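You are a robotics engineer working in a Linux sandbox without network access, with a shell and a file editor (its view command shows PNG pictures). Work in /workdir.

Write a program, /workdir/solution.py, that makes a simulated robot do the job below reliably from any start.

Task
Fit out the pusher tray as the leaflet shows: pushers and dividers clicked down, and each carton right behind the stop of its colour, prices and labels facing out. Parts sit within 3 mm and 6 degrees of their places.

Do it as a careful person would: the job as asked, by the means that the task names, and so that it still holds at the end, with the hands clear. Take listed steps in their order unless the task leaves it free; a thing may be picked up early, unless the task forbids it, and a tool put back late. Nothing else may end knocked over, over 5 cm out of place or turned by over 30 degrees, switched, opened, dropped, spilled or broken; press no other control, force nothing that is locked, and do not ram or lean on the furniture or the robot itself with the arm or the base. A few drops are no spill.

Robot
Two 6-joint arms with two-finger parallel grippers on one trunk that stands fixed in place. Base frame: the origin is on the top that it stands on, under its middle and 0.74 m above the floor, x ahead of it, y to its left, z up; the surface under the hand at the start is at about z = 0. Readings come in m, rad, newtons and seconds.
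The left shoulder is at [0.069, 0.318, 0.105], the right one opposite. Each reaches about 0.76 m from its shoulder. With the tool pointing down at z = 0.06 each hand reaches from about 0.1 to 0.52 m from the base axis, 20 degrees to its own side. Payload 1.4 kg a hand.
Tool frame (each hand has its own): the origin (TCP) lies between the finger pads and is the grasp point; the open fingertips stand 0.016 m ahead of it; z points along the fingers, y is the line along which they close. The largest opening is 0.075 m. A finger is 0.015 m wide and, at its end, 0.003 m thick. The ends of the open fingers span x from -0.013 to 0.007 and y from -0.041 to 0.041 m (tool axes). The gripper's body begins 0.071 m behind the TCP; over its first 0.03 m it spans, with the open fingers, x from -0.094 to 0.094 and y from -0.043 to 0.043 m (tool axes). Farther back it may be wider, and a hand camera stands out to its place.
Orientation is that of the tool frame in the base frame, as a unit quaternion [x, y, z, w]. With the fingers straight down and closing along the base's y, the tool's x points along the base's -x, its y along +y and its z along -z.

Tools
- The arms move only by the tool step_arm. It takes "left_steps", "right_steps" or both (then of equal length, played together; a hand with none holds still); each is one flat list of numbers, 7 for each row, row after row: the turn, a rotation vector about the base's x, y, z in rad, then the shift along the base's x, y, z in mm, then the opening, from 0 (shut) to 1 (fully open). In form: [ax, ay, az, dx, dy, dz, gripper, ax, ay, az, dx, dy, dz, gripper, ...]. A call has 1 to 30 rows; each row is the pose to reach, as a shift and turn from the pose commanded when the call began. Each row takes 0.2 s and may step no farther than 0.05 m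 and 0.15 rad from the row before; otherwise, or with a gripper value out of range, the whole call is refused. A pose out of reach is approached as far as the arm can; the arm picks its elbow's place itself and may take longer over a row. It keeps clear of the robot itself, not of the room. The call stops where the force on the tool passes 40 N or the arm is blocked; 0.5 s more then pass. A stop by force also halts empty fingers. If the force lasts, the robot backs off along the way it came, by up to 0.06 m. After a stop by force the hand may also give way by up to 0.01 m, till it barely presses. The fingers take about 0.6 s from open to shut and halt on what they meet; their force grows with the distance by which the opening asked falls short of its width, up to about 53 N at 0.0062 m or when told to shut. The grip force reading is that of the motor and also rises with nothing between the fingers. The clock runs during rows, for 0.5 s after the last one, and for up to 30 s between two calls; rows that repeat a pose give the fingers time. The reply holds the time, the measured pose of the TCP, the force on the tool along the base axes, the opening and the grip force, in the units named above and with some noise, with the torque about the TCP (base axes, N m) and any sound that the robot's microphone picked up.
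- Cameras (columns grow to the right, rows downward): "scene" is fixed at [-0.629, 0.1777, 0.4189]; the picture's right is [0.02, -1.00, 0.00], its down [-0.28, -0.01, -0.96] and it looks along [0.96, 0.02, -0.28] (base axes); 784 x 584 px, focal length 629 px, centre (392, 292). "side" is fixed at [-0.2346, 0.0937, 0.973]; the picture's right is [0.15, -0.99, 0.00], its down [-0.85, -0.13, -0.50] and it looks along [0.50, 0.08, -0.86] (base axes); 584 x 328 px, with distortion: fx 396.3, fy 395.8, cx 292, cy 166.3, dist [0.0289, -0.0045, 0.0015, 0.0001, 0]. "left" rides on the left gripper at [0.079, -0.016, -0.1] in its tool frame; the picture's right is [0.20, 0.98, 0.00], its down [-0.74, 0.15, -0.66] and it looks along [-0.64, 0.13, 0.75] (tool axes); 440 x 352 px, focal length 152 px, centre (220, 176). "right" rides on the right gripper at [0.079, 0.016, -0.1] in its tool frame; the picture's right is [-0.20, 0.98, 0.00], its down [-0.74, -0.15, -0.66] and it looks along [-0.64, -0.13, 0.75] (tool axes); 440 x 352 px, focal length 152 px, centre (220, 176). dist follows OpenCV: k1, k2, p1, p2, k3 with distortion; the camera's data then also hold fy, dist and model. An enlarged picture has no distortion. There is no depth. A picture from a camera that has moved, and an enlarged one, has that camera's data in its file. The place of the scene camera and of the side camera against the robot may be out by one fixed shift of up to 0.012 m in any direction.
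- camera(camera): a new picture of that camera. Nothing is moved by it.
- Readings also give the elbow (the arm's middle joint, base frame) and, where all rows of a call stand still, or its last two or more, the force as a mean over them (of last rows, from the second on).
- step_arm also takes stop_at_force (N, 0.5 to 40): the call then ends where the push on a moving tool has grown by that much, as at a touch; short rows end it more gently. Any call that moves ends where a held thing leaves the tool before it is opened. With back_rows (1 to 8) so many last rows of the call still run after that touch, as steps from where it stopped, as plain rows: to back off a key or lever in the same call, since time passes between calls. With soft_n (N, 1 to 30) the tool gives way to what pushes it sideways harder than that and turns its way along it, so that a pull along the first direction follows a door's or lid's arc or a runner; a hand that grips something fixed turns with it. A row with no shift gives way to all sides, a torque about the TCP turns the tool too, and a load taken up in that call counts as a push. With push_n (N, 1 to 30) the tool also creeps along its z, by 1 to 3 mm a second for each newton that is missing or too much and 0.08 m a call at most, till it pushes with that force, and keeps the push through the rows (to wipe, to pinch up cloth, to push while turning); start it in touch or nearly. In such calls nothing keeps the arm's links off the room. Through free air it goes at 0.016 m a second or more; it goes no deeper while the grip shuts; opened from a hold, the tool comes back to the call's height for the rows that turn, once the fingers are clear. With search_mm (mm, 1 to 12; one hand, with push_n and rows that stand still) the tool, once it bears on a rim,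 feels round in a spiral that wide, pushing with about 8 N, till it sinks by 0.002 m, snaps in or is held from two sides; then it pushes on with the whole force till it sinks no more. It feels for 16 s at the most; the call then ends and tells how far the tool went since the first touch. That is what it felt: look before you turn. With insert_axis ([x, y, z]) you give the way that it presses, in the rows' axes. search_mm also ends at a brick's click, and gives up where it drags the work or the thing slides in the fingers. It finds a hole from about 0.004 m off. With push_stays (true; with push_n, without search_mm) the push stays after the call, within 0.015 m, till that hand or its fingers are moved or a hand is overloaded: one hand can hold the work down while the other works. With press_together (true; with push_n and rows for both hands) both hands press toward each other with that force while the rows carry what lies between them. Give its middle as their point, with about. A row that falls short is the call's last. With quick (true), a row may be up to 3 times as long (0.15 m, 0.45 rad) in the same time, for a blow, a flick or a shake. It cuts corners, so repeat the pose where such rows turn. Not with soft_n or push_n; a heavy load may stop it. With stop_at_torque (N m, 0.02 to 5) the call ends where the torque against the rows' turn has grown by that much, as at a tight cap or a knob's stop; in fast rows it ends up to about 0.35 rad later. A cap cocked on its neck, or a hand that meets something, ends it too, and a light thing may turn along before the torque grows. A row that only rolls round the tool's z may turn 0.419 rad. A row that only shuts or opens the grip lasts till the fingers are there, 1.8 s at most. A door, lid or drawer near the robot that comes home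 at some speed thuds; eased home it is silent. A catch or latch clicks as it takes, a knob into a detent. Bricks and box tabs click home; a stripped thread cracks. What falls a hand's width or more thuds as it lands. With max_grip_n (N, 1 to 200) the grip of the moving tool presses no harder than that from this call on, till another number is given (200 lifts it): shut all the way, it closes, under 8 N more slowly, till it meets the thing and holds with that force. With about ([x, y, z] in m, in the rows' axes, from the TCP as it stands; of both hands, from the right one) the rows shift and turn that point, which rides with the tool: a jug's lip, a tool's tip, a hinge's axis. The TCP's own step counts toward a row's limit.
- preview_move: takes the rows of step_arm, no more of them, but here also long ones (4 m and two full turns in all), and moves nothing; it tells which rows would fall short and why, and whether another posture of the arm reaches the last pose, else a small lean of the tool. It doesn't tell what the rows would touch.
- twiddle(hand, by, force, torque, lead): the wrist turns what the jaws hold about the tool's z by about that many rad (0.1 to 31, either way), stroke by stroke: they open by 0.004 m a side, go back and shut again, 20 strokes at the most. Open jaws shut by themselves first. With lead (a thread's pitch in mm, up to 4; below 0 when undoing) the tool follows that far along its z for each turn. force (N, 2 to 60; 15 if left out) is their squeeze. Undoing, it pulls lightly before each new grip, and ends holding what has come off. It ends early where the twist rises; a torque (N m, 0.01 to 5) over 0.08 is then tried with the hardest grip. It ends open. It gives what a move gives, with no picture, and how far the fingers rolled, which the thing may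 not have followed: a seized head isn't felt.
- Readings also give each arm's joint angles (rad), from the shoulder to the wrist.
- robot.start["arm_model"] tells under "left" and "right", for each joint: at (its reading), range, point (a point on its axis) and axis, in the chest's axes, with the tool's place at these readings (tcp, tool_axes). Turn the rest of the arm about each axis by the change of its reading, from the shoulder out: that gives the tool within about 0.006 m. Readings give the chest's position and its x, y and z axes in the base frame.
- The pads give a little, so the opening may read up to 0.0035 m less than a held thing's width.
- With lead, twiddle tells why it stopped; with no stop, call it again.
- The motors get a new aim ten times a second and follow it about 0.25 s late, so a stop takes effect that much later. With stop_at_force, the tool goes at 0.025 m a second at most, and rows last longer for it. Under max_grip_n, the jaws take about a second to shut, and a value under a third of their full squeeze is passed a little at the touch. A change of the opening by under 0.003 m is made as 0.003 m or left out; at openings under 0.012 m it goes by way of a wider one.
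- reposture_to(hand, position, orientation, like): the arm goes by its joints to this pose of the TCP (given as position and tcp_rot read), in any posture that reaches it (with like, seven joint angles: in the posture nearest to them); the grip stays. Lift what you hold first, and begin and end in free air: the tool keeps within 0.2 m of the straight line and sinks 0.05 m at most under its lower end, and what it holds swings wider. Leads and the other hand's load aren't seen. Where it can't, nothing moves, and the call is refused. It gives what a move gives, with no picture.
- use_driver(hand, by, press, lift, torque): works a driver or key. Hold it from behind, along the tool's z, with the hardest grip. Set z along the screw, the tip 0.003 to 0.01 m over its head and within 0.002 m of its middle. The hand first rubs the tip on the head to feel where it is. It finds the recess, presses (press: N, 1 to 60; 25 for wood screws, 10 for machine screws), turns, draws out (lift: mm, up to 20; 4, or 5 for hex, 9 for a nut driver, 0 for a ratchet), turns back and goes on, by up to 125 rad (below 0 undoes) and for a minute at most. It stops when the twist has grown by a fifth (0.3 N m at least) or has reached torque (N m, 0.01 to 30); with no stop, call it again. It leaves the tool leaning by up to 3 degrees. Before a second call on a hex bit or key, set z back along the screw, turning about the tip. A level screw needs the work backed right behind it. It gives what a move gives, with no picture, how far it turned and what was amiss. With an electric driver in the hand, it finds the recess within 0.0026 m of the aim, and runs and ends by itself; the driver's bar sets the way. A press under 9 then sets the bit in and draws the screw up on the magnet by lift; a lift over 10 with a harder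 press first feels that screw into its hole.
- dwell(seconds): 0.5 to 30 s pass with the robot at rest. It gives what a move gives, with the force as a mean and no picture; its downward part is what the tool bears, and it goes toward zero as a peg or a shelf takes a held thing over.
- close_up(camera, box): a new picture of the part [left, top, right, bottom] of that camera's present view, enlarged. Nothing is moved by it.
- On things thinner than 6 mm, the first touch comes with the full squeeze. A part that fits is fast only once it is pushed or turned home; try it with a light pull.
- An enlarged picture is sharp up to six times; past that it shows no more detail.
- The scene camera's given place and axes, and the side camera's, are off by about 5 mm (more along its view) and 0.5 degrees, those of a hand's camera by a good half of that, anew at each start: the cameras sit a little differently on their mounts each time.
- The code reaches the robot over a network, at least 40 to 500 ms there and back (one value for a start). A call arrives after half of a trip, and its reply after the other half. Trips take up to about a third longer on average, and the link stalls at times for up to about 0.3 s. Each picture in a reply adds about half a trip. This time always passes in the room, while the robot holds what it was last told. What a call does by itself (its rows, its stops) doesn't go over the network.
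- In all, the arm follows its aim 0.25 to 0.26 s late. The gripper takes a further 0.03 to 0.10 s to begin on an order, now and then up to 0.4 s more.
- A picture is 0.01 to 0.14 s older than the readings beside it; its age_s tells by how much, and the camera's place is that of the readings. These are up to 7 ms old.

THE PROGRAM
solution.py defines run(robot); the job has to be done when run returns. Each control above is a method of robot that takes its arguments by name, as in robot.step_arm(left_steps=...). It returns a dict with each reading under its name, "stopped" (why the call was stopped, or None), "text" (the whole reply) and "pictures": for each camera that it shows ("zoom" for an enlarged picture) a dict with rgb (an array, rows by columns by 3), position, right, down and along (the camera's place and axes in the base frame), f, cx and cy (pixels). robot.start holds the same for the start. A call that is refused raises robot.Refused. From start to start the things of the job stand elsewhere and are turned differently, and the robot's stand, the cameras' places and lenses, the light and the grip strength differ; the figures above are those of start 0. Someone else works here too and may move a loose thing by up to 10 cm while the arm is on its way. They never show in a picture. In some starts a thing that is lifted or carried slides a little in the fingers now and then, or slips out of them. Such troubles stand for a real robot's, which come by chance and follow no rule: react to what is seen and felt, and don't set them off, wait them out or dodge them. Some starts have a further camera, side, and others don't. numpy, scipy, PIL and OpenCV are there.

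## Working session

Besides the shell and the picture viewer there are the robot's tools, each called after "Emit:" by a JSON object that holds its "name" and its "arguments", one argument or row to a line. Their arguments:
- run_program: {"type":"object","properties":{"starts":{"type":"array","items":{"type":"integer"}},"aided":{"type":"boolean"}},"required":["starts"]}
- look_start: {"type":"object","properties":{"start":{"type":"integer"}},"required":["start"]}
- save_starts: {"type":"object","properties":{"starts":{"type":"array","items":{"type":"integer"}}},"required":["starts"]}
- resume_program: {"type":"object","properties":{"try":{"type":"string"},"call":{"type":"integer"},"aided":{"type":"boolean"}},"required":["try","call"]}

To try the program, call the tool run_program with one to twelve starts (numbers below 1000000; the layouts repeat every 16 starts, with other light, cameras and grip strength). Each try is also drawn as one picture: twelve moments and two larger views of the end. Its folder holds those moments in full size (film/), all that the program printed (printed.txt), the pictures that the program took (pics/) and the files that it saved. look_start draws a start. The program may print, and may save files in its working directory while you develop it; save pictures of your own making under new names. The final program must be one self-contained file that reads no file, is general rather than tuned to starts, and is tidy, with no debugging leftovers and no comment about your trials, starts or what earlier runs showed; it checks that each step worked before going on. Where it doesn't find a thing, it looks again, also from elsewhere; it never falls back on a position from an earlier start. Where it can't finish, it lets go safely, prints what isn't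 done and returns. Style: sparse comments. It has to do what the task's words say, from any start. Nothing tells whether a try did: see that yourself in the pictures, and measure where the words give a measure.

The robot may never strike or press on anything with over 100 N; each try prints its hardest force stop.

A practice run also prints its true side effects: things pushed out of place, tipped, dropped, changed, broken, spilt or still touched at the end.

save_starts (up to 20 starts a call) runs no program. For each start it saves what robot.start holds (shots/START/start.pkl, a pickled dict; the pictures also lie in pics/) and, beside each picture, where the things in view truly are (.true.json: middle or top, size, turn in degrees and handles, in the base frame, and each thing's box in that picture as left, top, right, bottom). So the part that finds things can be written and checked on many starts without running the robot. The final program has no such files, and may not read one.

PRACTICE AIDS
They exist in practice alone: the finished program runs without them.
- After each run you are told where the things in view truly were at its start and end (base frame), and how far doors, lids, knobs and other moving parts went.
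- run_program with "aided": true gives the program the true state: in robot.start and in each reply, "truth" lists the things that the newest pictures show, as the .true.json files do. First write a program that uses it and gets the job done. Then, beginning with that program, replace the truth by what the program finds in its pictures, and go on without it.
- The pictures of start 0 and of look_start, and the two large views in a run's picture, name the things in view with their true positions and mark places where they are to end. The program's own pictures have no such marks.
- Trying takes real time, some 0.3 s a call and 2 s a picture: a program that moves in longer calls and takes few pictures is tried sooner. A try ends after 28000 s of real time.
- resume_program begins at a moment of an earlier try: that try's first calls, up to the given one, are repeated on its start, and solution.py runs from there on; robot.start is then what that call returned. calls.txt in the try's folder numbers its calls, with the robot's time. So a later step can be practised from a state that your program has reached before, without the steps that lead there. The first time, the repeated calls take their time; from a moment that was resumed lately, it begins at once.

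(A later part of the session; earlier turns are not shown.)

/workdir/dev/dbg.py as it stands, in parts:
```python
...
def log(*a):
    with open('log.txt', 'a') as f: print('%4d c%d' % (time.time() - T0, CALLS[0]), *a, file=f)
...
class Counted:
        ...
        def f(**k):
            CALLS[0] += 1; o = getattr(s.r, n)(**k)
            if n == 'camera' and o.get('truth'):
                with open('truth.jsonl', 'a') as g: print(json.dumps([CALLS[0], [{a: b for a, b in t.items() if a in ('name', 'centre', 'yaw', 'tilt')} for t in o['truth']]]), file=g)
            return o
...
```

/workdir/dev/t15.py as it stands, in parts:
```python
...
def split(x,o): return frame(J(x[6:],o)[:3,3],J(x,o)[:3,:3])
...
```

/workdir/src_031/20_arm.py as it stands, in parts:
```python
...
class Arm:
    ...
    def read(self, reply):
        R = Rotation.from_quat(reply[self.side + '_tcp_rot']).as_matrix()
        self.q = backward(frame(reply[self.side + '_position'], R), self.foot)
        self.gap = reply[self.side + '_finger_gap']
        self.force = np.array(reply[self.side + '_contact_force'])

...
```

```bash
cd /workdir; ls runs/032_start115; grep -n "bear" runs/032_start115/log.txt | head -60; grep -n "TROUBLE\|STEP" runs/032_start115/log.txt | cut -c1-200
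```

```text
calls.txt
ck
film
film.png
fits
log.txt
pics
printed.txt
rec.txt
solution.py
truth.jsonl
155: 631 c264    bear 9.0 [-0.1 -0.6 -1. ] [ 0.  -0.1  0.4 -0.2  0.2  0. ] [-2.  -1.2  7.8] set()
160: 655 c277    bear 9.0 [ 0.3 -0.8 -1.3] [-0.1  0.3 -0.3  0.3  0.1 -0. ] [-1.9 -1.2  5.1] set()
161: 657 c278    bear 13.5 [-0.2 -1.  -2.3] [-0.   0.3 -0.   0.2  0.1  0. ] [-0.3 -0.2  9.5] set()
162: 659 c279    bear 18.0 [-0.5 -1.1 -2.7] [ 0.   0.4 -0.1  0.2  0.2 -0. ] [-0.3  0.5 13.6] set()
163: 661 c280    bear 22.5 [-1.1 -2.1 -3.5] [ 0.1  0.5 -0.1  0.5  0.3 -0. ] [-0.6 -2.  19.4] set()
164: 662 c281    bear 27.0 [-2.3 -3.3 -5.6] [ 0.1  0.4  0.5  0.3  0.2 -0.1] [ 0.6  0.1 23.5] set()
165: 664 c282    bear 31.5 [ -2.9  -4.1 -11. ] [ 0.   1.3  0.3  0.5  0.2 -0. ] [-0.1 -0.9 26.4] {'snap'}
380:1341 c456    bear 9.0 [-0.5  0.3 -1.4] [0.  0.1 0.1 0.  0.  0.1] [-1.4  0.1  6.3] set()
385:1366 c469    bear 9.0 [ 0.3  0.4 -4.6] [-0.1  0.6  0.1 -0.3 -0.3 -0.1] [-0.7  1.4  4.3] set()
386:1368 c470    bear 13.5 [ 0.3  0.7 -5.1] [-0.1  0.6  0.2 -0.5 -0.5 -0.1] [-0.6  0.8  8.6] set()
387:1370 c471    bear 18.0 [ 0.2  0.3 -5.5] [-0.1  0.7  0.1 -0.4 -0.4 -0. ] [-0.8  1.3 12. ] set()
388:1371 c472    bear 22.5 [ 0.1  0.4 -6.2] [-0.2  0.8  0.2 -0.4 -0.5 -0. ] [ 2.1  1.  18.6] {'snap'}
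468:1647 c553    bear 9.0 [-0.4  1.  -0.9] [ 0.  -0.   0.3 -0.1 -0.1  0.1] [-1.9  1.5  6.4] set()
473:1672 c566    bear 9.0 [ 0.9  0.7 -0.7] [ 0.   0.2 -0.2  0.1 -0.3 -0. ] [-0.8 -0.1  3.4] set()
474:1674 c567    bear 13.5 [ 0.5  1.8 -2.4] [-0.1  0.3  0.  -0.1 -0.8  0. ] [-2.7  1.   8.8] set()
475:1676 c568    bear 18.0 [ 0.6  1.9 -2.9] [-0.2  0.4  0.  -0.1 -1.  -0.1] [-3.9  0.4 12.2] set()
476:1678 c569    bear 22.5 [ 0.7  3.  -3.8] [-0.2  0.4  0.2 -0.2 -1.5 -0.1] [-3.4  1.7 17.3] set()
477:1680 c570    bear 27.0 [ 1.   4.2 -4.4] [-0.   0.4  0.3 -0.3 -1.6  0. ] [-3.7  1.1 21.6] set()
478:1682 c571    bear 31.5 [ 0.9  4.1 -6.1] [-0.1  0.7  0.2 -0.2 -1.6 -0. ] [-5.8  2.2 25.6] set()
479:1684 c572    bear 36.0 [-1.7  4.7 -9.7] [-0.2  1.   0.6 -0.2 -1.7 -0. ] [-2.9  0.8 29.8] set()
480:1686 c573    bear 40.5 [ -1.7   5.  -10.2] [-0.2  1.1  0.7 -0.3 -1.7 -0.1] [-6.6  2.  32.8] set()
485:1708 c584    bear 9.0 [ 4.7 -3.  -2.4] [-0.1  0.1  0.  -1.4  0.  -0.1] [-2.4  2.2  2.7] set()
486:1710 c585    bear 13.5 [ 5.1 -3.2 -3.3] [-0.1  0.1  0.1 -1.6 -0.  -0.3] [-0.7  0.5  9.7] set()
487:1712 c586    bear 18.0 [ 5.1 -3.7 -3.7] [-0.1  0.2  0.1 -1.7 -0.  -0.3] [-1.2  0.4 15.4] set()
488:1714 c587    bear 22.5 [ 5.  -4.1 -3.7] [-0.2  0.2  0.1 -1.7 -0.  -0.3] [-0.4  0.  18.9] set()
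489:1715 c588    bear 27.0 [ 5.1 -4.  -4.1] [-0.1  0.3  0.1 -1.7  0.1 -0.2] [ 0.1 -0.4 23.8] set()
490:1717 c589    bear 31.5 [ 5.4 -4.  -4.6] [-0.1  0.4  0.1 -1.8  0.1 -0.3] [-2.6  1.6 27.1] set()
491:1719 c590    bear 36.0 [ 4.2 -3.5 -6.4] [-0.1  0.6  0.3 -1.8  0.2 -0.3] [-0.5  0.7 31.6] set()
492:1721 c591    bear 40.5 [ 4.1 -4.  -8.6] [-0.1  1.   0.3 -1.9  0.2 -0.4] [-0.8  1.4 33.9] set()
497:1740 c602    bear 9.0 [ 0.8  3.4 -2.6] [-0.  -0.   0.3 -0.1 -1.3  0. ] [ 0.6 -0.4  5.4] set()
498:1742 c603    bear 13.5 [ 0.4  3.5 -3.6] [-0.1 -0.   0.5 -0.3 -1.4 -0. ] [ 0.1 -0.9 12.4] set()
499:1744 c604    bear 18.0 [ 0.   3.3 -4.1] [-0.1  0.1  0.4 -0.1 -1.4  0.1] [ 2.3 -1.4 18. ] set()
500:1745 c605    bear 22.5 [ 0.1  3.6 -4.7] [-0.1  0.2  0.3 -0.  -1.6  0.1] [ 0.1 -0.2 19.6] set()
501:1747 c606    bear 27.0 [-0.9  4.6 -6.5] [-0.1  0.3  0.6 -0.  -1.7  0.1] [-2.   1.1 24.7] set()
502:1749 c607    bear 31.5 [ -2.2   5.  -11.5] [-0.2  0.8  0.8 -0.1 -1.8  0.1] [-1.   0.3 27.1] set()
503:1750 c608    bear 36.0 [ -2.5   5.6 -12.2] [-0.1  0.8  1.  -0.2 -1.8  0.1] [ 1.5 -0.8 30.5] set()
509:1779 c623    bear 9.0 [ 0.4  0.9 -1.5] [-0.1  0.1  0.1 -0.2 -0.5 -0.1] [0.4 0.7 5.5] set()
510:1781 c624    bear 13.5 [-0.   1.2 -2.2] [-0.1  0.1  0.3 -0.3 -0.6  0. ] [-1.1 -0.8 10.1] set()
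511:1784 c625    bear 18.0 [ 0.4  1.6 -2.7] [-0.1  0.1  0.3 -0.4 -0.8 -0.1] [-2.6  0.6 15.9] set()
512:1786 c626    bear 22.5 [ 0.5  2.  -3.4] [-0.1  0.2  0.4 -0.4 -1.  -0. ] [-3.8  0.  21. ] set()
513:1788 c627    bear 27.0 [ 0.4  2.6 -4.3] [-0.2  0.4  0.3 -0.3 -1.3  0. ] [-6.6  1.1 22.4] set()
514:1790 c628    bear 31.5 [-0.1  3.2 -7. ] [-0.2  0.7  0.5 -0.4 -1.4  0. ] [-6.1  0.6 26.2] set()
515:1792 c629    bear 36.0 [-1.9  3.8 -9.6] [-0.2  1.   0.7 -0.4 -1.5 -0. ] [-5.   0.7 30.1] set()
516:1795 c630    bear 40.5 [ -1.9   4.  -10.1] [-0.3  1.   0.7 -0.4 -1.6 -0.1] [-5.5  1.3 34.2] set()
553:1933 c665    bear 9.0 [-1.  -0.4 -1.1] [-0.1  0.   0.2 -0.1 -0.1 -0. ] [-3.   1.2  6.3] set()
558:1968 c680    bear 9.0 [ 0.2 -0.  -0.8] [-0.1  0.   0.1 -0.2 -0.3 -0. ] [-1.3  0.3  5.4] set()
559:1970 c681    bear 13.5 [ 0.6  0.1 -1.5] [-0.1  0.2 -0.  -0.2 -0.4 -0. ] [-2.3  0.4  8.5] set()
560:1972 c682    bear 18.0 [ 0.7  0.2 -1.9] [-0.1  0.1  0.2 -0.4 -0.5 -0. ] [-3.  -0.1 14.8] set()
561:1974 c683    bear 22.5 [ 0.7  0.6 -2.5] [-0.2  0.1  0.2 -0.4 -0.7 -0.1] [-5.8  1.2 18.3] set()
562:1977 c684    bear 27.0 [ 0.7  0.8 -2.9] [-0.2  0.2  0.2 -0.4 -0.8  0. ] [-6.5  1.3 21.8] set()
563:1979 c685    bear 31.5 [-1.2  1.7 -6. ] [-0.2  0.5  0.7 -0.5 -0.8  0. ] [-3.8  1.2 27.9] set()
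564:1982 c686    bear 36.0 [-1.4  2.2 -8.6] [-0.2  0.9  0.6 -0.5 -0.8  0.1] [-4.1  0.4 30.7] set()
565:1984 c687    bear 40.5 [-1.5  2.3 -8.9] [-0.3  0.9  0.6 -0.5 -1.1 -0. ] [-2.7 -0.1 34.5] set()
570:2010 c698    bear 9.0 [ 2.6 -1.8 -1.5] [-0.1  0.1 -0.1 -0.7 -0.1 -0. ] [ 0.3 -0.7  3.8] set()
571:2012 c699    bear 13.5 [ 2.8 -1.8 -2. ] [-0.1  0.2 -0.  -0.8 -0.1 -0.1] [-2.9  0.3  9.5] set()
572:2014 c700    bear 18.0 [ 2.6 -2.7 -2.4] [-0.2  0.2  0.  -0.9  0.  -0.1] [ 0.2  0.1 15. ] set()
573:2016 c701    bear 22.5 [ 2.8 -2.6 -2.8] [-0.1  0.3  0.  -1.   0.1 -0.2] [-0.6  0.8 20.7] set()
574:2018 c702    bear 27.0 [ 2.8 -2.5 -2.8] [-0.1  0.2  0.1 -1.   0.1 -0.2] [ 0.5 -0.4 24.1] set()
575:2021 c703    bear 31.5 [ 2.9 -2.5 -3.2] [-0.1  0.3  0.1 -1.1  0.1 -0.2] [ 0.8  0.1 28.4] set()
576:2023 c704    bear 36.0 [ 1.7 -1.7 -5.8] [-0.   0.6  0.4 -1.2  0.1 -0.2] [-0.8  0.1 32.1] set()
51: 285 c155 STEP pusher [143.4 -71.8   0. ] 0.8 l[0,65,28 w25 t15] 0
60: 310 c165 TROUBLE the left hand did not get hold of the pusher
62: 314 c166 STEP pusher [143.4 -71.8   0. ] 1.1 r[0,65,28 w25 t15] 0
64: 323 c171 TROUBLE the pusher is not where it was
69: 355 c198 STEP pusher [178.2 -20.8   0. ] 2.2 r[0,65,28 w25 t15] 0
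79: 381 c210 STEP pusher held 0.8 r[1,66,26 w25 t14] 0
167: 673 c285 STEP pusher [516.6  18.8   0. ] 4.8 l[0,69,28 w25 t15]table l[0,65,28 w25 t15] 0
179: 715 c300 STEP pusher held 3.8 l[0,72,25 w25 t14]table l[0,65,28 w25 t15] 0
187: 773 c314 STEP pusher [222.2 381.6   0. ] 0.8 l[0,65,28 w25 t15] 0
196: 796 c325 STEP pusher held 0.3 l[-1,67,29 w25 t15] 0
317:1155 c411 TROUBLE the pusher does not go in
319:1160 c413 STEP pusher held 0.4 l[-1,67,28 w25 t19] 0
390:1380 c475 STEP pusher [ 290.2 -265.3    0. ] 6.4 r[0,65,28 w25 t15]table l[0,65,28 w25 t15] 0
397:1410 c487 STEP pusher held 3.5 r[0,65,29 w25 t14]table l[0,65,29 w25 t14] 0
402:1445 c498 STEP pusher [260.  -65.9   0. ] 0.8 l[0,65,28 w25 t15] 0
410:1475 c510 STEP pusher held 0.3 l[-1,66,28 w25 t15] 0
518:1803 c633 TROUBLE the pusher does not click
520:1803 c633 STEP pusher [392.6 108.6  12.3] 1.9 l[0,65,28 w25 t15] 0
528:1834 c645 STEP pusher held 0.3 l[-2,68,29 w25 t15] 0
603:2112 c747 TROUBLE the pusher does not click
605:2112 c747 STEP pusher [392.8 108.6  12.3] 1.9 l[0,65,28 w25 t15] 0
615:2143 c759 STEP pusher held 0.3 l[-1,67,29 w25 t15] 0
707:2429 c873 TROUBLE the pusher does not click
709:2429 c873 STEP pusher [393.1 108.5  12.3] 1.9 l[0,65,28 w25 t15] 0
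717:2459 c886 STEP pusher held 0.2 l[-1,66,29 w25 t15] 0
792:2682 c985 TROUBLE the pusher does not click
794:2682 c985 STEP pusher [393.3 108.5  12.3] 1.9 l[0,65,28 w25 t15] 0
802:2710 c997 STEP pusher held 0.2 l[-1,68,29 w25 t15] 0
893:3017 c1111 TROUBLE the pusher does not click
```

```bash
cd /workdir; cat dev/dbg.py; cat src/12_parts.py; cat src/42_kinds.py
```

```text
import pickle, time, os, json
np.set_printoptions(linewidth=200, suppress=True, precision=1)
U = np.array([1e3] * 3 + [1 / DEG] * 3)
T0 = time.time(); CALLS = [0]; TROUBLES = [0]; MAXTROUBLE = 99; STOP = [lambda job: False]
class Halt(Exception): pass
def log(*a):
    with open('log.txt', 'a') as f: print('%4d c%d' % (time.time() - T0, CALLS[0]), *a, file=f)
def log_reply(arm, reply):
    with open('rec.txt', 'a') as f: print(CALLS[0], int(arm.side == 'left'), *np.round(np.r_[arm.aim, arm.q, arm.force, reply[arm.side + '_wrist_torque']], 5), file=f)
    extra = ' '.join(l for l in reply['text'].split('\n') if not l.startswith(tuple(k for k in reply if k != 'text') + ('chest', 'left_', 'right_')))
    if reply['stopped'] or extra.strip() or 'short' in reply['text'] or 'reach' in reply['text']: log('   reply', arm.side, arm.force, reply['stopped'], extra[:400], ' '.join(l for l in reply['text'].split('\n') if 'reach' in l)[:300])
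def show(steps):
    return ' '.join('%s[%s w%.0f t%.0f]%s'%(a.side[0],','.join('%.0f'%v for v in g.G[:3,3]*1e3),g.width*1e3,np.arccos(-g.G[2,2])/DEG,h if isinstance(h,str) else '') for a,g,X,h in steps)
def keep(name, shot, fit):
    os.makedirs('fits', exist_ok=True); ims = []
    for p in [p for s in (shot if isinstance(shot, list) else [shot]) for p in s.pictures]:
        im = cv2.resize(p.rgb.clip(0, 255).astype('u1'), (550, 440), interpolation=cv2.INTER_CUBIC); k = 550 / p.size[0]
        for e in fit.edges:
            if e.pic is p:
                for u, d, w, sc in zip(e.found - e.miss[:, None] * e.normal, e.miss, e.clear, e.scale):
                    cv2.circle(im, tuple(np.round((u * k - .5) * 8).astype(int)), 9, (0, 255, 0) if abs(d) < np.hypot(.8, .00035 * sc) and w > 0 else (255, 0, 0), -1, cv2.LINE_AA, 3)
        ims.append(im)
    if ims: cv2.imwrite('fits/%04d_%s%d.jpg' % (CALLS[0], name, len(os.listdir('fits'))), np.hstack(ims)[..., ::-1])
def halt(job):
    TROUBLES[0] += 1
    if TROUBLES[0] > MAXTROUBLE: raise Halt()
class Counted:
    def __init__(s, r): s.r, s.start, s.Refused = r, r.start, r.Refused
    def __getattr__(s, n):
        def f(**k):
            CALLS[0] += 1; o = getattr(s.r, n)(**k)
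            if n == 'camera' and o.get('truth'):
                with open('truth.jsonl', 'a') as g: print(json.dumps([CALLS[0], [{a: b for a, b in t.items() if a in ('name', 'centre', 'yaw', 'tilt')} for t in o['truth']]]), file=g)
            return o
        return f
def singles(robot):
    D = {k: v for k, v in globals().items() if isinstance(v, (type, Kind, Shape)) and getattr(v, '__module__', '') == Kind.__module__}
    for c in LANES: D.update({'sk' + c: STOP_KINDS[c], 'ck' + c: CARTON_KINDS[c], 's' + c: STOPS[c], 'c' + c: CARTONS[c]})
    for i, st in enumerate(STAGES):
        for j, s in enumerate(st): D['seat%d%d' % (i, j)] = s
    D['robot'] = robot; return D
def dump(obj, robot, f):
    ids = {id(v): k for k, v in singles(robot).items()}
    class P(pickle.Pickler):
        def persistent_id(s, o): return 'none' if isinstance(o, Picture) else ids.get(id(o))
    P(open(f, 'wb')).dump(obj)
def undump(f, robot):
    D = {**singles(robot), 'none': None}
    class Q(pickle.Unpickler):
        def persistent_load(s, k): return D[k]
    return Q(open(f, 'rb')).load()
def checkpoint(job):
    os.makedirs('ck', exist_ok=True); L, job.lookouts = job.lookouts, None
    dump(job, job.robot, 'ck/%d.pkl' % CALLS[0]); job.lookouts = L; log('CK')
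    if STOP[0](job): raise Halt()
def restore(robot, run, call):
    import glob
    job = undump(glob.glob('/workdir/runs/%s*/ck/%d.pkl' % (run, call))[0], robot); job.lookouts = {a: lookouts(a) for a in job.arms}; CALLS[0] = call; return job
DROPS = {}
def dropping(thing, when):
    todo = DROPS.get(int(os.getcwd().split('start')[-1].split('_')[0]), []) if 'start' in os.getcwd() else []
    for d in todo:
        if d[0] in thing.name and d[1] == when:
            todo.remove(d); return True
def drop(arm):
    log('DROP', arm.load.name, arm.load.T[:3, 3] * 1e3); arm.send([arm.aim] * 4, arm.load.grasp.opening); raise Trouble('dropped on purpose')
_pick, _fit = Hands.pick, Fitting.run
def pick2(s, thing, arm, *a):
    _pick(s, thing, arm, *a)
    if dropping(thing, 'lift'): drop(arm)
def fit2(s):
    if dropping(s.thing, 'seat'):
        s.hands.descend(s.arm, shift(0.012, 0.01, 0.07) @ s.over(s.seat.entry[-1])); drop(s.arm)
    _fit(s)
Hands.pick, Fitting.run = pick2, fit2
LIMIT = [5000]; POISES = [0]; FIRST = {}
_cp, _poise, _survey = checkpoint, Fitting.poise, Job.survey
def checkpoint(job):
    _cp(job)
    if time.time() - T0 > LIMIT[0]: raise Halt()
def poise2(s, probe):
    POISES[0] += 1; log('  POISE', s.thing.name, s.seat.at[0, 3] * 1e3, probe[:2, 3] * 1e3)
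    if POISES[0] > 32: raise Halt()
    _poise(s, probe)
def survey2(s):
    _survey(s); FIRST.get(int(os.getcwd().split('start')[-1].split('_')[0]), lambda job: 0)(s)
Fitting.poise, Job.survey = poise2, survey2
def squeezes(job):
    for c, force in zip(LANES, (13, 18, 27)):
        t = next(t for t in job.things if t.kind is CARTON_KINDS[c])
        for g in t.kind.grasps: g.squeeze = force
        try: job.carry(t, [t.T] + list(job.free_spots(t, 10))); log('SQUEEZED', c, force)
        except Trouble as e: log('TROUBLE', e); job.recover()
        for g in t.kind.grasps: g.squeeze = 9
WIDTH = {'red': 44, 'green': 52, 'blue': 60}
LANES = ('red', 'green', 'blue')
FLOOR = 12.3
POCKETS = (-0.078, 0.0, 0.078)


def lane_places():
    """Where the dividers and the middles of the lanes lie across the tray (mm)."""
    walls = np.cumsum([0] + [WIDTH[c] + 8.3 for c in LANES])
    walls -= walls[-1] / 2
    return walls, (walls[1:] + walls[:-1]) / 2


def tray_shape():
    walls, lanes = lane_places()
    notches = sorted([(x, 3.9) for x in walls] + [(x, 13) for x in lanes])
    xs = [-104.5] + [x + s * w / 2 for x, w in notches for s in (-1, 1)] + [104.5]
    solids = [box(-106, 106, -100, 92, 0.5, FLOOR, 2, BLACK), box(-104.5, 104.5, -98, -93.1, FLOOR, 26, 1, RAIL)]
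    for x0, x1 in zip(xs[::2], xs[1::2]):
        solids += [box(x0, x1, s * 80.3, s * 88.3, FLOOR, 22, 1, RAIL) for s in (-1, 1)]
    for x0, x1 in zip([-104.5, *(walls[1:] - 3.5)], [*(walls[:-1] + 3.5), 104.5]):
        solids.append(box(x0, x1, -93.1, -88.3, FLOOR, 26, 1, RAIL))
    return Shape(solids)


def pusher_shape():
    return Shape([box(-14, 14, -79.3, 79.3, 0, 10, 1.5, GREY), box(-6, 6, -87, -79.3, 0, 10, 1.5, GREY),
                  box(-6, 6, 79.3, 87, 0, 10, 1.5, GREY), box(-12.3, 12.3, 56, 76.5, 10, 34, 4, GREY),
                  box(-18.6, 18.6, 35.8, 39.5, 11, 70, 1.2, DARK), box(-8, 8, 39.5, 50, 11, 30, 1.2, DARK)])


def divider_shape():
    arc = [(75 + 12 * np.cos(a), 40 + 12 * np.sin(a)) for a in np.linspace(0, PI / 2, 4)] + [(87, 0)]
    plate = Solid([(x, s * y, z) for x in (-1.5, 1.5) for y, z in arc for s in (-1, 1)], 0.5, PALE)
    return Shape([plate, box(-7, 7, -79.3, 79.3, 0, 6, 1, PALE)])


TRAY, PUSHER, DIVIDER = tray_shape(), pusher_shape(), divider_shape()
PADDLE = Shape(PUSHER.solids[4:5])
STOPS = {c: Shape([box(-w / 2, w / 2, -2, 2, 0, 44, 1, PAINT[c])]) for c, w in WIDTH.items()}
CARTONS = {c: Shape([box(-w / 2, w / 2, -15, 15, 0, 96, 0.5, PAINT[c])]) for c, w in WIDTH.items()}


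def holder_shape():
    solids = [box(-120, 120, -30, 30, 0, 12, 1.5, WOOD)]
    for (x, w), s in itertools.product(((-78, 25), (0, 30), (78, 25)), (-1, 1)):
        solids += [box(x - w - 4.6, x + w + 4.6, s * 2.6, s * 6.6, 12, 24, 0.5, WOOD),
                   box(x + s * (w + 0.6), x + s * (w + 4.6), -2.6, 2.6, 12, 24, 0.5, WOOD)]
    return Shape(solids)


def wedge(x0, x1, section, rgb=BLACK):
    return Shape([Solid([(x, y, z) for x in (x0, x1) for y, z in section], 0, rgb)], 0.02)


HOLDER = holder_shape()
LEAFLET = wedge(-210, 210, ((-76, 2), (74, 262), (74, 2)), PAPER)
LEAFLET_BULK = wedge(-222, 222, ((-84, 0), (74, 274), (190, 274), (190, 0)))
LEAFLET_ZONE = wedge(-370, 260, ((155, 0), (310, 275), (450, 275), (450, 0)))
WALL = Shape([box(-1500, 1500, 425, 600, 0, 1500)])


# ---------------------------------------------------------------- kinds of things

def rests_of(shape):
    """The poses in which a shape stays on a level top."""
    weights = [ConvexHull(s.corners).volume for s in shape.solids]
    centre = np.average([s.corners.mean(0) for s in shape.solids], axis=0, weights=weights)
    rests = []
    for *n, d in ConvexHull(shape.corners).equations:
        T = frame((0, 0, -d), Rotation.align_vectors([-UP], [n])[0].as_matrix())
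        P, c = place(T, shape.corners), place(T, centre)
        margin = -(ConvexHull(P[P[:, 2] < 0.1 * MM, :2]).equations @ (*c[:2], 1)).max()
        if margin > 0.12 * c[2] and not any(R[2, :3] @ T[2, :3] > 0.995 for R in rests):
            rests.append(T)
    return sorted(rests, key=lambda T: -T[2, 2])


class Grasp:
    """The tool's pose on a thing, the width between the pads, their squeeze and how unwelcome the grasp is."""

    def __init__(self, G, width, squeeze, cost):
        self.G, self.width, self.squeeze, self.cost, self.mates = G, width, squeeze, cost, {}
        self.opening, self.parting = min(OPEN, width + 0.024), min(OPEN, width + 0.011)


def pinch(point, axis, width, bite=8, squeeze=200, cost=0.0):
    """Grasps from all round a closing axis, with the fingertips so far beyond the point (mm)."""
    k = 'xyz'.index(axis)
    y, z = np.eye(3)[k], np.eye(3)[k - 1]
    G = frame(np.array(point) * MM, np.c_[np.cross(y, z), y, z])
    return [Grasp(G @ turn(y=a * DEG) @ turn(z=roll) @ shift(z=(bite - 16) * MM), width * MM, squeeze, cost)
            for a in range(0, 360, 15) for roll in (0, PI)]


class Kind:
    """A sort of thing. Its flips leave its shape as it is; its marks tell them apart. A trigger must not be touched."""

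    def __init__(self, name, shape, stuff, axes='', rests=None, marks=None, pinches=(), triggers=()):
        self.name, self.shape, self.marks, self.pinches = name, shape, marks, pinches
        self.triggers = [(np.eye(4), trigger) for trigger in triggers]
        self.stuff = [STUFF[s] for s in stuff]
        half_turns = {a: frame(shape.middle) @ turn(**{a: PI}) @ frame(-shape.middle) for a in 'xyz'}
        self.flips = [np.eye(4)] + [half_turns[a] for a in axes]
        self.lookalikes = [half_turns[a] for a in 'xyz' if a not in axes]
        self.rests = rests or rests_of(shape)

    def distance(self, A, B):
        P = self.shape.corners
        return min(np.linalg.norm(place(A @ F, P) - place(B, P), axis=1).max() for F in self.flips)

    def settled(self, T):
        """The nearest pose of rest."""
        m = place(T, self.shape.middle)
        R = min((R @ F for R in self.rests for F in self.flips),
                key=lambda R: np.linalg.norm(R[2, :3] - T[2, :3]) + 10 * abs(place(R, self.shape.middle)[2] - m[2]))
        R = turn(z=yaw_of(T @ inv(R))) @ R
        return shift(*(m - place(R, self.shape.middle))[:2]) @ R

    def at_rest(self, T, within=MM):
        return self.distance(self.settled(T), T) < within

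    def spared(self, grasps):
        """Whether the fingers keep off the triggers in each grasp."""
        G, width = np.array([g.G for g in grasps]), np.array([g.width for g in grasps])
        return room(fingers(G, width), self.triggers) > 3 * MM

    @cached_property
    def grasps(self):
        """The grasps in which only the pads touch the thing."""
        grasps = sum(self.pinches, [])
        G, width = np.array([g.G for g in grasps]), np.array([g.width for g in grasps])
        body = [(G, PALM)] + [(G @ shift(0.079, y, -0.1), CAMERA) for y in (-0.016, 0.016)]
        own = [(np.eye(4), self.shape)]
        fine = (room(fingers(G, width + 6 * MM), own) > 0.5 * MM) & (room(body, own) > 8 * MM)
        return list(itertools.compress(grasps, fine & self.spared(grasps)))

    @cached_property
    def probes(self):
        """Points on the thing and points just beside it."""
        rng = np.random.default_rng(0)
        on = rng.permutation(self.shape.skin(0.007))
        off = on[rng.integers(len(on), size=3000)] + unit(rng.normal(size=(3000, 3))) * 0.018
        return on, off[self.shape.distance(off) > 0.011]

    @cached_property
    def templates(self):
        """Each pose of rest on the table with the probes in it, one of which is over the origin."""
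        templates = []
        for R in self.rests:
            raised = place(R, self.shape.corners)[:, 2].min() > 0.005
            if raised or any(np.allclose((R @ F)[2], S[2], atol=0.004) for S, _, _ in templates for F in self.flips):
                continue
            on, off = (P[np.abs(P[:, 2] - 0.049) < 0.05] for P in (place(R, P) for P in self.probes))
            anchor = on[np.linalg.norm((on[:110] - on.mean(0))[:, :2], axis=1).argmin()] * (1, 1, 0)
            templates.append((shift(*-anchor) @ R, on[:110] - anchor, off[:70] - anchor))
        return templates


def marks(shape, front, back):
    """Points on both faces, their normals, and whether they are printed over; front and back take x and z in mm."""
    w, d, h = shape.corners.max(0) / MM
    x, z = np.mgrid[8 - w:w - 7.9:(w - 8) / 2, 4:h - 3:4].reshape(2, -1)
    return (np.vstack([np.c_[x, 0 * x + y, z] for y in (-d, d)]) * MM, np.repeat([(0, -1, 0), (0, 1, 0)], len(x), 0),
            np.r_[front(x, z), back(x, z)])


def stop_kind(c):
    price = marks(STOPS[c], lambda x, z: abs(z - 31) < 9, lambda x, z: z < 0)
    side = WIDTH[c] / 2 - 9
    pinches = [pinch((x, 0, z), 'y', 4, bite, cost=abs(x) / 40 + (z != 34) / 2)
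               for x in (-side, 0, side) for z, bite in ((39, 6), (34, 8), (10, 8))]
    pinches += [pinch((0, 0, 22), 'x', WIDTH[c], 2, 20, 1), pinch((0, 0, 22), 'z', 44, 2, 20, 1)]
    return Kind(c + ' stop', STOPS[c], [c], 'zxy', [shift(z=0.012)] + rests_of(STOPS[c]), price, pinches)


def carton_kind(c):
    label = marks(CARTONS[c], lambda x, z: (abs(z - 71) < 16) | (np.hypot(x, z - 33) < 0.28 * WIDTH[c]),
                  lambda x, z: abs(z - 18.5) < 13)
    pinches = [pinch((x, 0, z), 'y', 30, 8, 9, 0.1 * (x != 0)) for x, z in ((0, 77), (-9, 77), (9, 77), (0, 48), (0, 19))]
    pinches += [pinch((0, 0, z), 'x', WIDTH[c], 8, 9, (WIDTH[c] - 36) / 30) for z in (77, 48, 19)]
    return Kind(c + ' carton', CARTONS[c], [c], 'zxy', marks=label, pinches=pinches)


def foot_pinch(y):
    """Grasps on one flange of a divider's foot, with the fingertips just clear of its plate."""
    grasps = [g for g in pinch((0, y, 3), 'z', 6, 0, cost=2.5 + (y / 50) ** 2) if abs(g.G[0, 2]) > 0.7]
    for g in grasps:
        side = -np.sign(g.G[0, 2])
        g.G = shift(side * (2.3 * MM - (side * place(g.G, TIPS)[:, 0]).min())) @ g.G
    return grasps


UPRIGHT = [np.eye(4)]
TRAY_KIND = Kind('tray', TRAY, ['dark'], rests=UPRIGHT, pinches=[pinch((x, 84.3, 21), 'y', 8, 6) for x in (-25, 9)])
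LEAFLET_KIND = Kind('leaflet', LEAFLET, ['grey', 'dark'], rests=UPRIGHT)
LEAFLET_KIND.probes = [P[P[:, 1] < 0.03] for P in LEAFLET_KIND.probes]  # what is behind it can't be seen
HOLDER_KIND = Kind('stop holder', HOLDER, ['wood'], 'z', UPRIGHT)
PUSHER_KIND = Kind('pusher', PUSHER, ['grey', 'dark'], triggers=[PADDLE], pinches=[
    pinch((0, 67, 20), 'x', 25), pinch((0, 70, 23), 'x', 25, cost=0.6),
    *(pinch((0, y, 5), 'x', 28, 3, cost=3) for y in (-45, 0)), *(pinch((0, y, 5), 'z', 10, 6, cost=2) for y in (-45, 0))])
DIVIDER_KIND = Kind('divider', DIVIDER, ['grey'], 'z', pinches=[
    *(pinch((0, y, 34), 'x', 3, cost=(y / 50) ** 2) for y in (-60, -25, 0, 25, 60)),
    *(pinch((0, y, 26), 'z', 52, 5, 25, 1 + (y / 50) ** 2) for y in (-40, 0, 40)), *map(foot_pinch, (-40, 0, 40))])
STOP_KINDS = {c: stop_kind(c) for c in LANES}
CARTON_KINDS = {c: carton_kind(c) for c in LANES}
```

```bash
cd /workdir; cat > dev/t89.py <<'E'
import sys,re,glob
for d in sorted(sum((glob.glob('runs/%s*'%r) for r in sys.argv[1:]),[])):
    try: L=open(d+'/log.txt').read().split('\n')
    except: continue
    out=[];name='';last=None
    def flush():
        global last
        if last: out.append(last)
        last=None
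    for l in L:
        if ' STEP ' in l:
            flush(); n=l.split('STEP')[1].split('[')[0].split('held')[0].strip()
            if n!=name or 'held' not in l: 
                if 'held' not in l: out.append('\n   '+n+':')
            name=n
        elif ' bear ' in l:
            p=float(l.split('bear')[1].split()[0]); f=re.findall(r'\[([^\]]*)\]',l); F=[float(v) for v in re.findall(r'-?[\d.]+',f[2])]
            if last and p<=float(last.split('/')[0]): flush()
            last='%.1f/%.0f%s'%(p,F[2],'*' if 'snap' in l or 'click' in l else '')
    flush()
    s=' '.join(out); s='\n'.join(x for x in s.split('\n') if '/' in x)
    print(d); print(s.replace('\n   ',' | '))
E
python dev/t89.py 032 029 028; cat src/55_plan.py | head -70
```

```text
runs/028_start67
   pusher: 9.0/7 40.5/33*  | pusher: 9.0/5 27.0/24*  | pusher: 13.5/10 22.5/21*  | divider: 36.0/30*  | divider: 18.0/14*  | divider: 36.0/28* 
runs/028_start70
   pusher: 9.0/8 27.0/24*  | pusher: 9.0/8 40.5/34 40.5/34 36.0/31 40.5/36*  | pusher: 9.0/8 22.5/19*  | divider: 36.0/29*  | divider: 36.0/29*  | divider: 18.0/13*  | divider: 13.5/10  | blue stop: 13.5/11  | red stop: 13.5/12  | green stop: 13.5/11 
runs/028_start71
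   pusher: 9.0/12 31.5/27*  | pusher: 9.0/7 31.5/28*  | pusher: 9.0/7 27.0/24*  | divider: 18.0/14*  | divider: 22.5/19*  | divider: 22.5/19*  | divider: 22.5/20*  | red stop: 9.0/8  | blue stop: 13.5/12  | green stop: 13.5/9 
runs/028_start72
   pusher: 9.0/6 27.0/20*  | pusher: 9.0/5 27.0/24*  | pusher: 9.0/8 40.5/33 40.5/34 40.5/35 31.5/27*  | divider: 40.5/32 31.5/26*  | divider: 22.5/17 22.5/19*  | divider: 13.5/10 27.0/23*  | divider: 36.0/30 22.5/19*  | green stop: 13.5/10  | red stop: 13.5/11  | blue stop: 13.5/11 
runs/028_start73
   pusher: 9.0/7 31.5/28*  | pusher: 9.0/7 27.0/23*  | pusher: 9.0/6 27.0/24*  | divider: 22.5/18*  | divider: 27.0/22*  | divider: 18.0/15*  | divider: 22.5/19*  | blue stop: 13.5/8  | green stop: 9.0/9  | red stop: 9.0/8 
runs/028_start74
   pusher: 9.0/9 31.5/28*  | pusher: 13.5/8 31.5/26*  | pusher: 9.0/8 40.5/34  | divider: 36.0/20*  | divider: 27.0/21*  | divider: 40.5/33 27.0/24* 
runs/028_start76
   pusher: 9.0/8 31.5/27*  | pusher: 9.0/8 31.5/27*  | pusher: 9.0/6 27.0/23*  | divider: 40.5/32 40.5/32  | divider: 22.5/19*  | divider: 22.5/17*  | divider: 27.0/20* 
runs/028_start78
   pusher: 9.0/6 27.0/24*  | pusher: 9.0/6 27.0/22*  | pusher: 9.0/9 27.0/25*  | divider: 27.0/20*  | divider: 27.0/22*  | divider: 22.5/19*  | divider: 27.0/23*  | blue stop: 13.5/12  | green stop: 13.5/10  | red stop: 13.5/12 
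runs/028_start79
   pusher: 13.5/11 27.0/21*  | pusher: 9.0/5 27.0/20*  | pusher: 13.5/8 22.5/16*  | divider: 40.5/32  | divider: 22.5/18*  | divider: 27.0/21*  | divider: 22.5/18*  | red stop: 13.5/10  | blue stop: 13.5/10  | green stop: 13.5/10 
runs/029_start102

runs/029_start108

runs/029_start83

runs/029_start86

runs/029_start87

runs/029_start90

runs/029_start92

runs/029_start94

runs/029_start99

runs/032_start112
   pusher: 9.0/8 27.0/23*  | pusher: 9.0/7 27.0/25*  | pusher: 9.0/6 27.0/24*  | divider: 22.5/20*  | divider: 22.5/20*  | divider: 27.0/23*  | divider: 22.5/18*  | blue stop: 13.5/11  | green stop: 13.5/11  | red stop: 13.5/11 
runs/032_start114
   pusher: 9.0/7 27.0/21*  | pusher: 9.0/7 27.0/22*  | pusher: 9.0/8 31.5/26*  | divider: 27.0/21*  | divider: 27.0/22*  | divider: 22.5/18*  | divider: 27.0/21*  | blue stop: 13.5/10  | green stop: 13.5/12  | red stop: 13.5/9 
runs/032_start115
   pusher: 9.0/8 31.5/26*  | pusher: 9.0/6 22.5/19*  | pusher: 9.0/6 40.5/33 40.5/34 36.0/30 40.5/34  | pusher: 9.0/6 40.5/34 40.5/36 36.0/32 40.5/33  | pusher: 9.0/7 40.5/35 36.0/33 36.0/32 40.5/35  | pusher: 9.0/8 40.5/32 40.5/34 36.0/31 40.5/33  | pusher: 9.0/9 40.5/34 40.5/35 40.5/34 40.5/34
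runs/032_start116
   pusher: 9.0/5 31.5/26*  | pusher: 9.0/7 27.0/23* 
runs/032_start117
   pusher: 9.0/6 27.0/21*  | pusher: 9.0/6 27.0/20*  | pusher: 9.0/7 22.5/17*  | divider: 22.5/18*  | divider: 9.0/6 18.0/14*  | divider: 31.5/24*  | green stop: 13.5/9  | red stop: 18.0/10  | blue stop: 9.0/8 
runs/032_start121
   pusher: 9.0/7 27.0/23*  | pusher: 9.0/9 27.0/24*  | pusher: 9.0/8 27.0/22*  | divider: 22.5/18*  | divider: 18.0/14*  | divider: 27.0/19*  | divider: 27.0/23*  | blue stop: 13.5/11  | green stop: 13.5/11  | red stop: 13.5/12 
runs/032_start123
   pusher: 9.0/8 22.5/17*  | pusher: 9.0/7 31.5/28*  | pusher: 9.0/7 27.0/24*  | divider: 36.0/28*  | divider: 31.5/23*  | divider: 27.0/22*  | divider: 22.5/19*  | blue stop: 13.5/10  | green stop: 13.5/10  | red stop: 13.5/12  | green stop: 13.5/9 
runs/032_start124
   pusher: 9.0/7 27.0/24* 
runs/032_start125
   pusher: 9.0/5 27.0/19*  | pusher: 9.0/6 31.5/25*  | pusher: 9.0/6 31.5/25*  | divider: 22.5/16*  | divider: 27.0/18*  | divider: 22.5/16*  | divider: 27.0/20*  | blue stop: 13.5/11  | red stop: 13.5/10  | green stop: 13.5/11 
runs/032_start129
   pusher: 9.0/6 27.0/20*  | pusher: 9.0/6 36.0/28*  | pusher: 9.0/6 27.0/20*  | divider: 22.5/16*  | divider: 31.5/24*  | divider: 22.5/18 27.0/22*  | divider: 22.5/17*  | green stop: 13.5/11  | blue stop: 13.5/10  | red stop: 13.5/10 
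# ---------------------------------------------------------------- choosing grasps

class Seat:
    """A place in the tray, the offsets by which a part comes in, the points where it is pressed to click, the height up
    to which it has to stay upright and how far off it may look (mm); and how hard the hand that holds it pushes (N)."""

    def __init__(self, kind, at, entry, push=0, buttons=(), upright=30, play=5):
        self.kind, self.at, self.push = kind, shift(*np.array(at) * MM), push
        self.upright, self.play = upright * MM, play * MM
        self.entry, self.buttons = ([shift(*np.array(p) * MM) for p in points] for points in (entry, buttons))
        passed = [blend(*self.entry[-2:], t) for t in (0.33, 0.67)] if len(entry) > 2 else []
        self.path = [np.eye(4), *self.entry, *passed, shift(z=0.04)]

    def posture(self, arm, S, E, G):
        X = S @ E
        return arm.leaning(X @ G, X[:3, 3]) if E[2, 3] > self.upright else arm.joints(X @ G)


def stages():
    walls, lanes = lane_places()
    return [[Seat(PUSHER_KIND, (x, 0, FLOOR), [(0, 0, 16)], 8, [(0, -12, 10), (0, -68, 10), (0, 67, 34), (0, -12, 10)])
             for x in lanes],
            [Seat(DIVIDER_KIND, (x, 0, FLOOR), [(aside, 0, 82), (0, 0, 16)], 35, [(0, y, 52) for y in (0, -62, 62, 0)])
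             for x, aside in zip(walls, (-5, 2, 2, 0))],
            [Seat(STOP_KINDS[c], (x, -90.7, FLOOR), [(0, -10, 34), (0, 0, 21)], 11, play=3.5)
             for x, c in zip(lanes, LANES)],
            [Seat(CARTON_KINDS[c], (x, -73, 22.3), [(0, 30, 49), (0, 30, 34), (0, 2.5, 6)], upright=50, play=2.9)
             for x, c in zip(lanes, LANES)]]


STAGES = stages()
DONE, ONWARD = -2, -1


def levelled(T, gap, skew=0.0):
    """Tool poses raised off the table and, unless they slant much, set to close level (or at a skew); the direction
    from which each is approached; and whether it can be used."""
    slanted = np.abs(T[..., 2, 1:2]) > 0.25
    y = unit(T[..., :3, 1] * np.where(slanted, 1, (1, 1, 0)) + (1e-6, 0, 0))
    x = unit(np.cross(y, T[..., :3, 2]) + (0, 1e-6, 0))
    way = unit(UP - y * y[..., 2:])
    if skew:
        axis = np.cross(y, UP)
        x, y = (v * np.cos(skew) + np.cross(axis, v) * np.sin(skew)
                + axis * (axis * v).sum(-1, keepdims=True) * (1 - np.cos(skew)) for v in (x, y))
    L = T.copy()
    L[..., :3, :3] = np.stack([x, y, np.cross(x, y)], -1)
    L = shifted(L, 8 * MM * (T - L)[..., :3, 2])
    lift = np.maximum(0, -carried(L, TIPS)[..., 2].min(-1))
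    L = shifted(L, lift[..., None] * UP)
    return L, way, (lift < 7 * MM) & (L[..., 2, 2] < -0.2) & (lowest(fingers(L, gap)) > -0.5 * MM)


def widened(opening, skew):
    return np.minimum(OPEN, opening + 0.028 * abs(skew))


def strain(arm, Q, grace=0.0):
    """What the first of the postures costs, with all of them within the joints' range."""
    margin = slack(Q) + grace
    tool = forward(Q[0])[3][..., 2, :3]
    cost = 2 * (1 - margin[0] / 0.25).clip(0) ** 2 + (1 - margin.min(0) / 0.06).clip(0)
    cost += 0.8 * (1 + tool[..., 2]) + 1.5 * (tool @ arm.mount[:3, 2] + 0.7).clip(0)
    return np.where(margin.min(0) > 0.02, cost, np.inf)


class Planner:
    """Finds the cheapest chain of grasps that takes a thing to a goal, by way of the table or from hand to hand.

    A hold is an arm with a grasp. The goals are seats, or poses on the table."""
```

```bash
cd /workdir; python - <<'E'
import json
for l in open('runs/032_start115/truth.jsonl'):
    c,T=json.loads(l)
    if 540<c<760:
        print(c,[(t['name'][:10],t['centre'],t.get('yaw'),t.get('tilt')) for t in T if 'pusher' in t['name'] or 'tray' in t['name']])
E
sed -n 455,520p runs/032_start115/log.txt | cut -c1-220 | grep -v bear; cat runs/032_start115/printed.txt | tail -30
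```

```text
551 [('shelf tray', [0.383, 0.105, 0.013], -132.0, 0), ('pusher tra', [0.429, 0.15, 0.029], -132.0, 0), ('pusher tra', [0.349, 0.061, 0.029], -132.0, 0), ('pusher tra', [0.392, 0.109, 0.03], -132.0, 1), ('pusher pad', [0.423, 0.081, 0.045], None, None), ('pusher pad', [0.459, 0.123, 0.045], None, None)]
561 [('shelf tray', [0.383, 0.105, 0.013], -132.0, 0), ('pusher tra', [0.429, 0.15, 0.029], -132.0, 0), ('pusher tra', [0.349, 0.061, 0.029], -132.0, 0), ('pusher tra', [0.392, 0.109, 0.03], -132.0, 1), ('pusher pad', [0.423, 0.081, 0.045], None, None), ('pusher pad', [0.38, 0.033, 0.045], None, None)]
579 [('shelf tray', [0.383, 0.105, 0.013], -132.0, 0), ('pusher tra', [0.429, 0.15, 0.029], -132.0, 0), ('pusher tra', [0.349, 0.061, 0.029], -132.0, 0), ('pusher tra', [0.391, 0.109, 0.03], -132.0, 1), ('pusher pad', [0.422, 0.081, 0.045], None, None), ('pusher pad', [0.459, 0.123, 0.045], None, None)]
597 [('shelf tray', [0.383, 0.105, 0.013], -132.0, 0), ('pusher tra', [0.429, 0.15, 0.029], -132.0, 0), ('pusher tra', [0.349, 0.061, 0.029], -132.0, 0), ('pusher tra', [0.392, 0.108, 0.03], -132.0, 1), ('pusher pad', [0.423, 0.081, 0.045], None, None), ('pusher pad', [0.38, 0.033, 0.045], None, None)]
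615 [('shelf tray', [0.383, 0.105, 0.013], -132.0, 0), ('pusher tra', [0.429, 0.15, 0.029], -132.0, 0), ('pusher tra', [0.349, 0.061, 0.029], -132.0, 0), ('pusher tra', [0.392, 0.108, 0.031], -132.0, 1), ('pusher pad', [0.423, 0.081, 0.045], None, None), ('pusher pad', [0.459, 0.123, 0.045], None, None)]
636 [('shelf tray', [0.383, 0.105, 0.013], -132.0, 0), ('pusher tra', [0.429, 0.15, 0.029], -132.0, 0), ('pusher tra', [0.349, 0.061, 0.029], -132.0, 0), ('pusher tra', [0.391, 0.109, 0.03], -132.0, 1), ('pusher pad', [0.422, 0.081, 0.045], None, None), ('pusher pad', [0.459, 0.123, 0.045], None, None)]
644 [('shelf tray', [0.383, 0.105, 0.013], -132.0, 0), ('pusher tra', [0.429, 0.15, 0.029], -132.0, 0), ('pusher tra', [0.349, 0.061, 0.029], -132.0, 0), ('pusher tra', [0.395, 0.106, 0.163], -132.0, 7), ('pusher pad', [0.424, 0.079, 0.182], None, None), ('pusher pad', [0.459, 0.123, 0.045], None, None)]
648 [('shelf tray', [0.383, 0.105, 0.013], -132.0, 0), ('pusher tra', [0.429, 0.15, 0.029], -132.0, 0), ('pusher tra', [0.349, 0.061, 0.029], -132.0, 0), ('pusher tra', [0.391, 0.107, 0.065], -132.0, 2), ('pusher pad', [0.422, 0.079, 0.079], None, None), ('pusher pad', [0.459, 0.123, 0.045], None, None)]
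652 [('shelf tray', [0.383, 0.105, 0.013], -132.0, 0), ('pusher tra', [0.429, 0.15, 0.029], -132.0, 0), ('pusher tra', [0.349, 0.061, 0.029], -132.0, 0), ('pusher tra', [0.395, 0.109, 0.042], -131.0, 1), ('pusher pad', [0.426, 0.081, 0.057], None, None), ('pusher pad', [0.459, 0.123, 0.045], None, None)]
663 [('shelf tray', [0.383, 0.105, 0.013], -132.0, 0), ('pusher tra', [0.429, 0.15, 0.029], -132.0, 0), ('pusher tra', [0.349, 0.061, 0.029], -132.0, 0), ('pusher tra', [0.392, 0.108, 0.031], -132.0, 1), ('pusher pad', [0.423, 0.081, 0.045], None, None), ('pusher pad', [0.459, 0.123, 0.045], None, None)]
673 [('shelf tray', [0.383, 0.105, 0.013], -132.0, 0), ('pusher tra', [0.429, 0.15, 0.029], -132.0, 0), ('pusher tra', [0.349, 0.061, 0.029], -132.0, 0), ('pusher tra', [0.392, 0.108, 0.03], -132.0, 1), ('pusher pad', [0.423, 0.08, 0.045], None, None), ('pusher pad', [0.38, 0.033, 0.045], None, None)]
693 [('shelf tray', [0.383, 0.105, 0.013], -132.0, 0), ('pusher tra', [0.429, 0.15, 0.029], -132.0, 0), ('pusher tra', [0.349, 0.061, 0.029], -132.0, 0), ('pusher tra', [0.392, 0.109, 0.031], -132.0, 1), ('pusher pad', [0.423, 0.081, 0.045], None, None), ('pusher pad', [0.46, 0.123, 0.045], None, None)]
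711 [('shelf tray', [0.383, 0.105, 0.013], -132.0, 0), ('pusher tra', [0.429, 0.15, 0.029], -132.0, 0), ('pusher tra', [0.349, 0.061, 0.029], -132.0, 0), ('pusher tra', [0.392, 0.108, 0.03], -132.0, 1), ('pusher pad', [0.423, 0.081, 0.045], None, None), ('pusher pad', [0.46, 0.123, 0.045], None, None)]
729 [('shelf tray', [0.383, 0.105, 0.013], -132.0, 0), ('pusher tra', [0.429, 0.15, 0.029], -132.0, 0), ('pusher tra', [0.349, 0.061, 0.029], -132.0, 0), ('pusher tra', [0.392, 0.108, 0.03], -132.0, 1), ('pusher pad', [0.423, 0.081, 0.045], None, None), ('pusher pad', [0.46, 0.123, 0.045], None, None)]
750 [('shelf tray', [0.383, 0.105, 0.013], -132.0, 0), ('pusher tra', [0.429, 0.15, 0.029], -132.0, 0), ('pusher tra', [0.349, 0.061, 0.029], -132.0, 0), ('pusher tra', [0.391, 0.109, 0.031], -132.0, 1), ('pusher pad', [0.422, 0.081, 0.045], None, None), ('pusher pad', [0.46, 0.123, 0.045], None, None)]
758 [('shelf tray', [0.383, 0.105, 0.013], -132.0, 0), ('pusher tra', [0.429, 0.15, 0.029], -132.0, 0), ('pusher tra', [0.349, 0.061, 0.029], -132.0, 0), ('pusher tra', [0.396, 0.105, 0.16], -132.0, 6), ('pusher pad', [0.425, 0.078, 0.18], None, None), ('pusher pad', [0.46, 0.123, 0.045], None, None)]
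1612 c544    poise [1.12, 0.18, 0.18]
1618 c545    settle 0 [-2.4 -0.8 -3.6 -0.1 -0.6  0.1] 2.4
1618 c545    poise [1.91, 0.98, 0.09]
1624 c546    settle 0 [-0.3  0.4 -1.5 -0.1 -0.2 -0. ] 0.8
1624 c546    poise [0.32, 0.73, 0.17]
1630 c547    settle 0 [ 0.   0.6 -1.8 -0.1  0.  -0.1] 1.2
1630 c547    poise [0.44, 0.98, 0.49]
1637 c548    settle 0 [ 2.8 -1.   1.   0.1  0.4  0.1] 3.0
1637 c548    poise [1.52, 2.01, 0.21]
1641 c549    height [8.2 6.9 8.3 6.9 8.3 8.3 8.4 8.3 6.9 6.8 6.9 6.8] [ 0.7 -3.   7.6] [-3.5  1.8 -1.3] set()
1645 c552    tray left 0.70 319 [-0.8  2.8  1.3  0.1 -0.3 -0.5]
1645 c552    grip 0.78 202 [-0.   0.1  0.3  0.1  0.4 -0.1] gap 25.2
1645 c552    height [1.1 2.3 1.1 2.4 1.1 1.1 1.1 1.1 2.4 2.4 2.4 2.4] [-0.1 -1.3  1.7] [ 0.  -0.2  1.4] set()
1658 c558 CK
1664 c563    tray left 0.78 547 [-1.4  0.  -0.2 -0.5 -0.1  0.1]
1664 c563    seated? pusher 0.70 0.70 237 [ 0.6 -0.   2.2 -0.6  0.7 -0.2]
1668 c564    settle 0 [-0.4 -1.3  1.1 -0.3 -0.2  0. ] 1.4
1694 c576 CK
1699 c581    tray left 0.78 575 [ 1.5 -1.3 -0.5 -0.9 -0.2 -0.4]
1699 c581    seated? pusher 0.72 0.72 234 [ 0.8 -0.4  2.  -0.8  0.7  0.1]
1703 c582    settle 0 [ 0.1  0.  -1.  -0.3  0.   0.1] 0.5
1728 c594 CK
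1732 c599    tray left 0.68 547 [-1.   0.3  0.7 -0.3 -0.   0.1]
1732 c599    seated? pusher 0.62 0.62 242 [ 0.4  0.5  2.  -1.   0.5 -0.1]
1736 c600    settle 0 [-0.1 -1.5 -1.7  0.  -0.1  0.1] 1.3
1752 c609    reply left [ 0.6 -0.2  4.3] stopped in row 4 (left hand): the arm was blocked (hand on something outside); the commanded pose is now the measured one  
1758 c612 CK
1762 c617    tray left 0.76 530 [ 0.8  0.4 -0.2 -0.5 -0.1 -0.2]
1762 c617    seated? pusher 0.69 0.69 236 [ 0.7  0.2  2.2 -0.7  0.7 -0.2]
1774 c621    settle 1 [-1.2 -1.9 -2.   0.8 -0.3  0. ] 2.4
1803 c633 CK
1803 c633 TROUBLE the pusher does not click
1803 c633 CK
1803 c633 STEP pusher [392.6 108.6  12.3] 1.9 l[0,65,28 w25 t15] 0
Trying again: the left hand did not get hold of the pusher.
Trying again: the pusher is not where it was.
Trying again: the pusher does not go in.
Trying again: the pusher does not click.
Trying again: the pusher does not click.
Trying again: the pusher does not click.
Trying again: the pusher does not click.
Trying again: the pusher does not click.
halted
```

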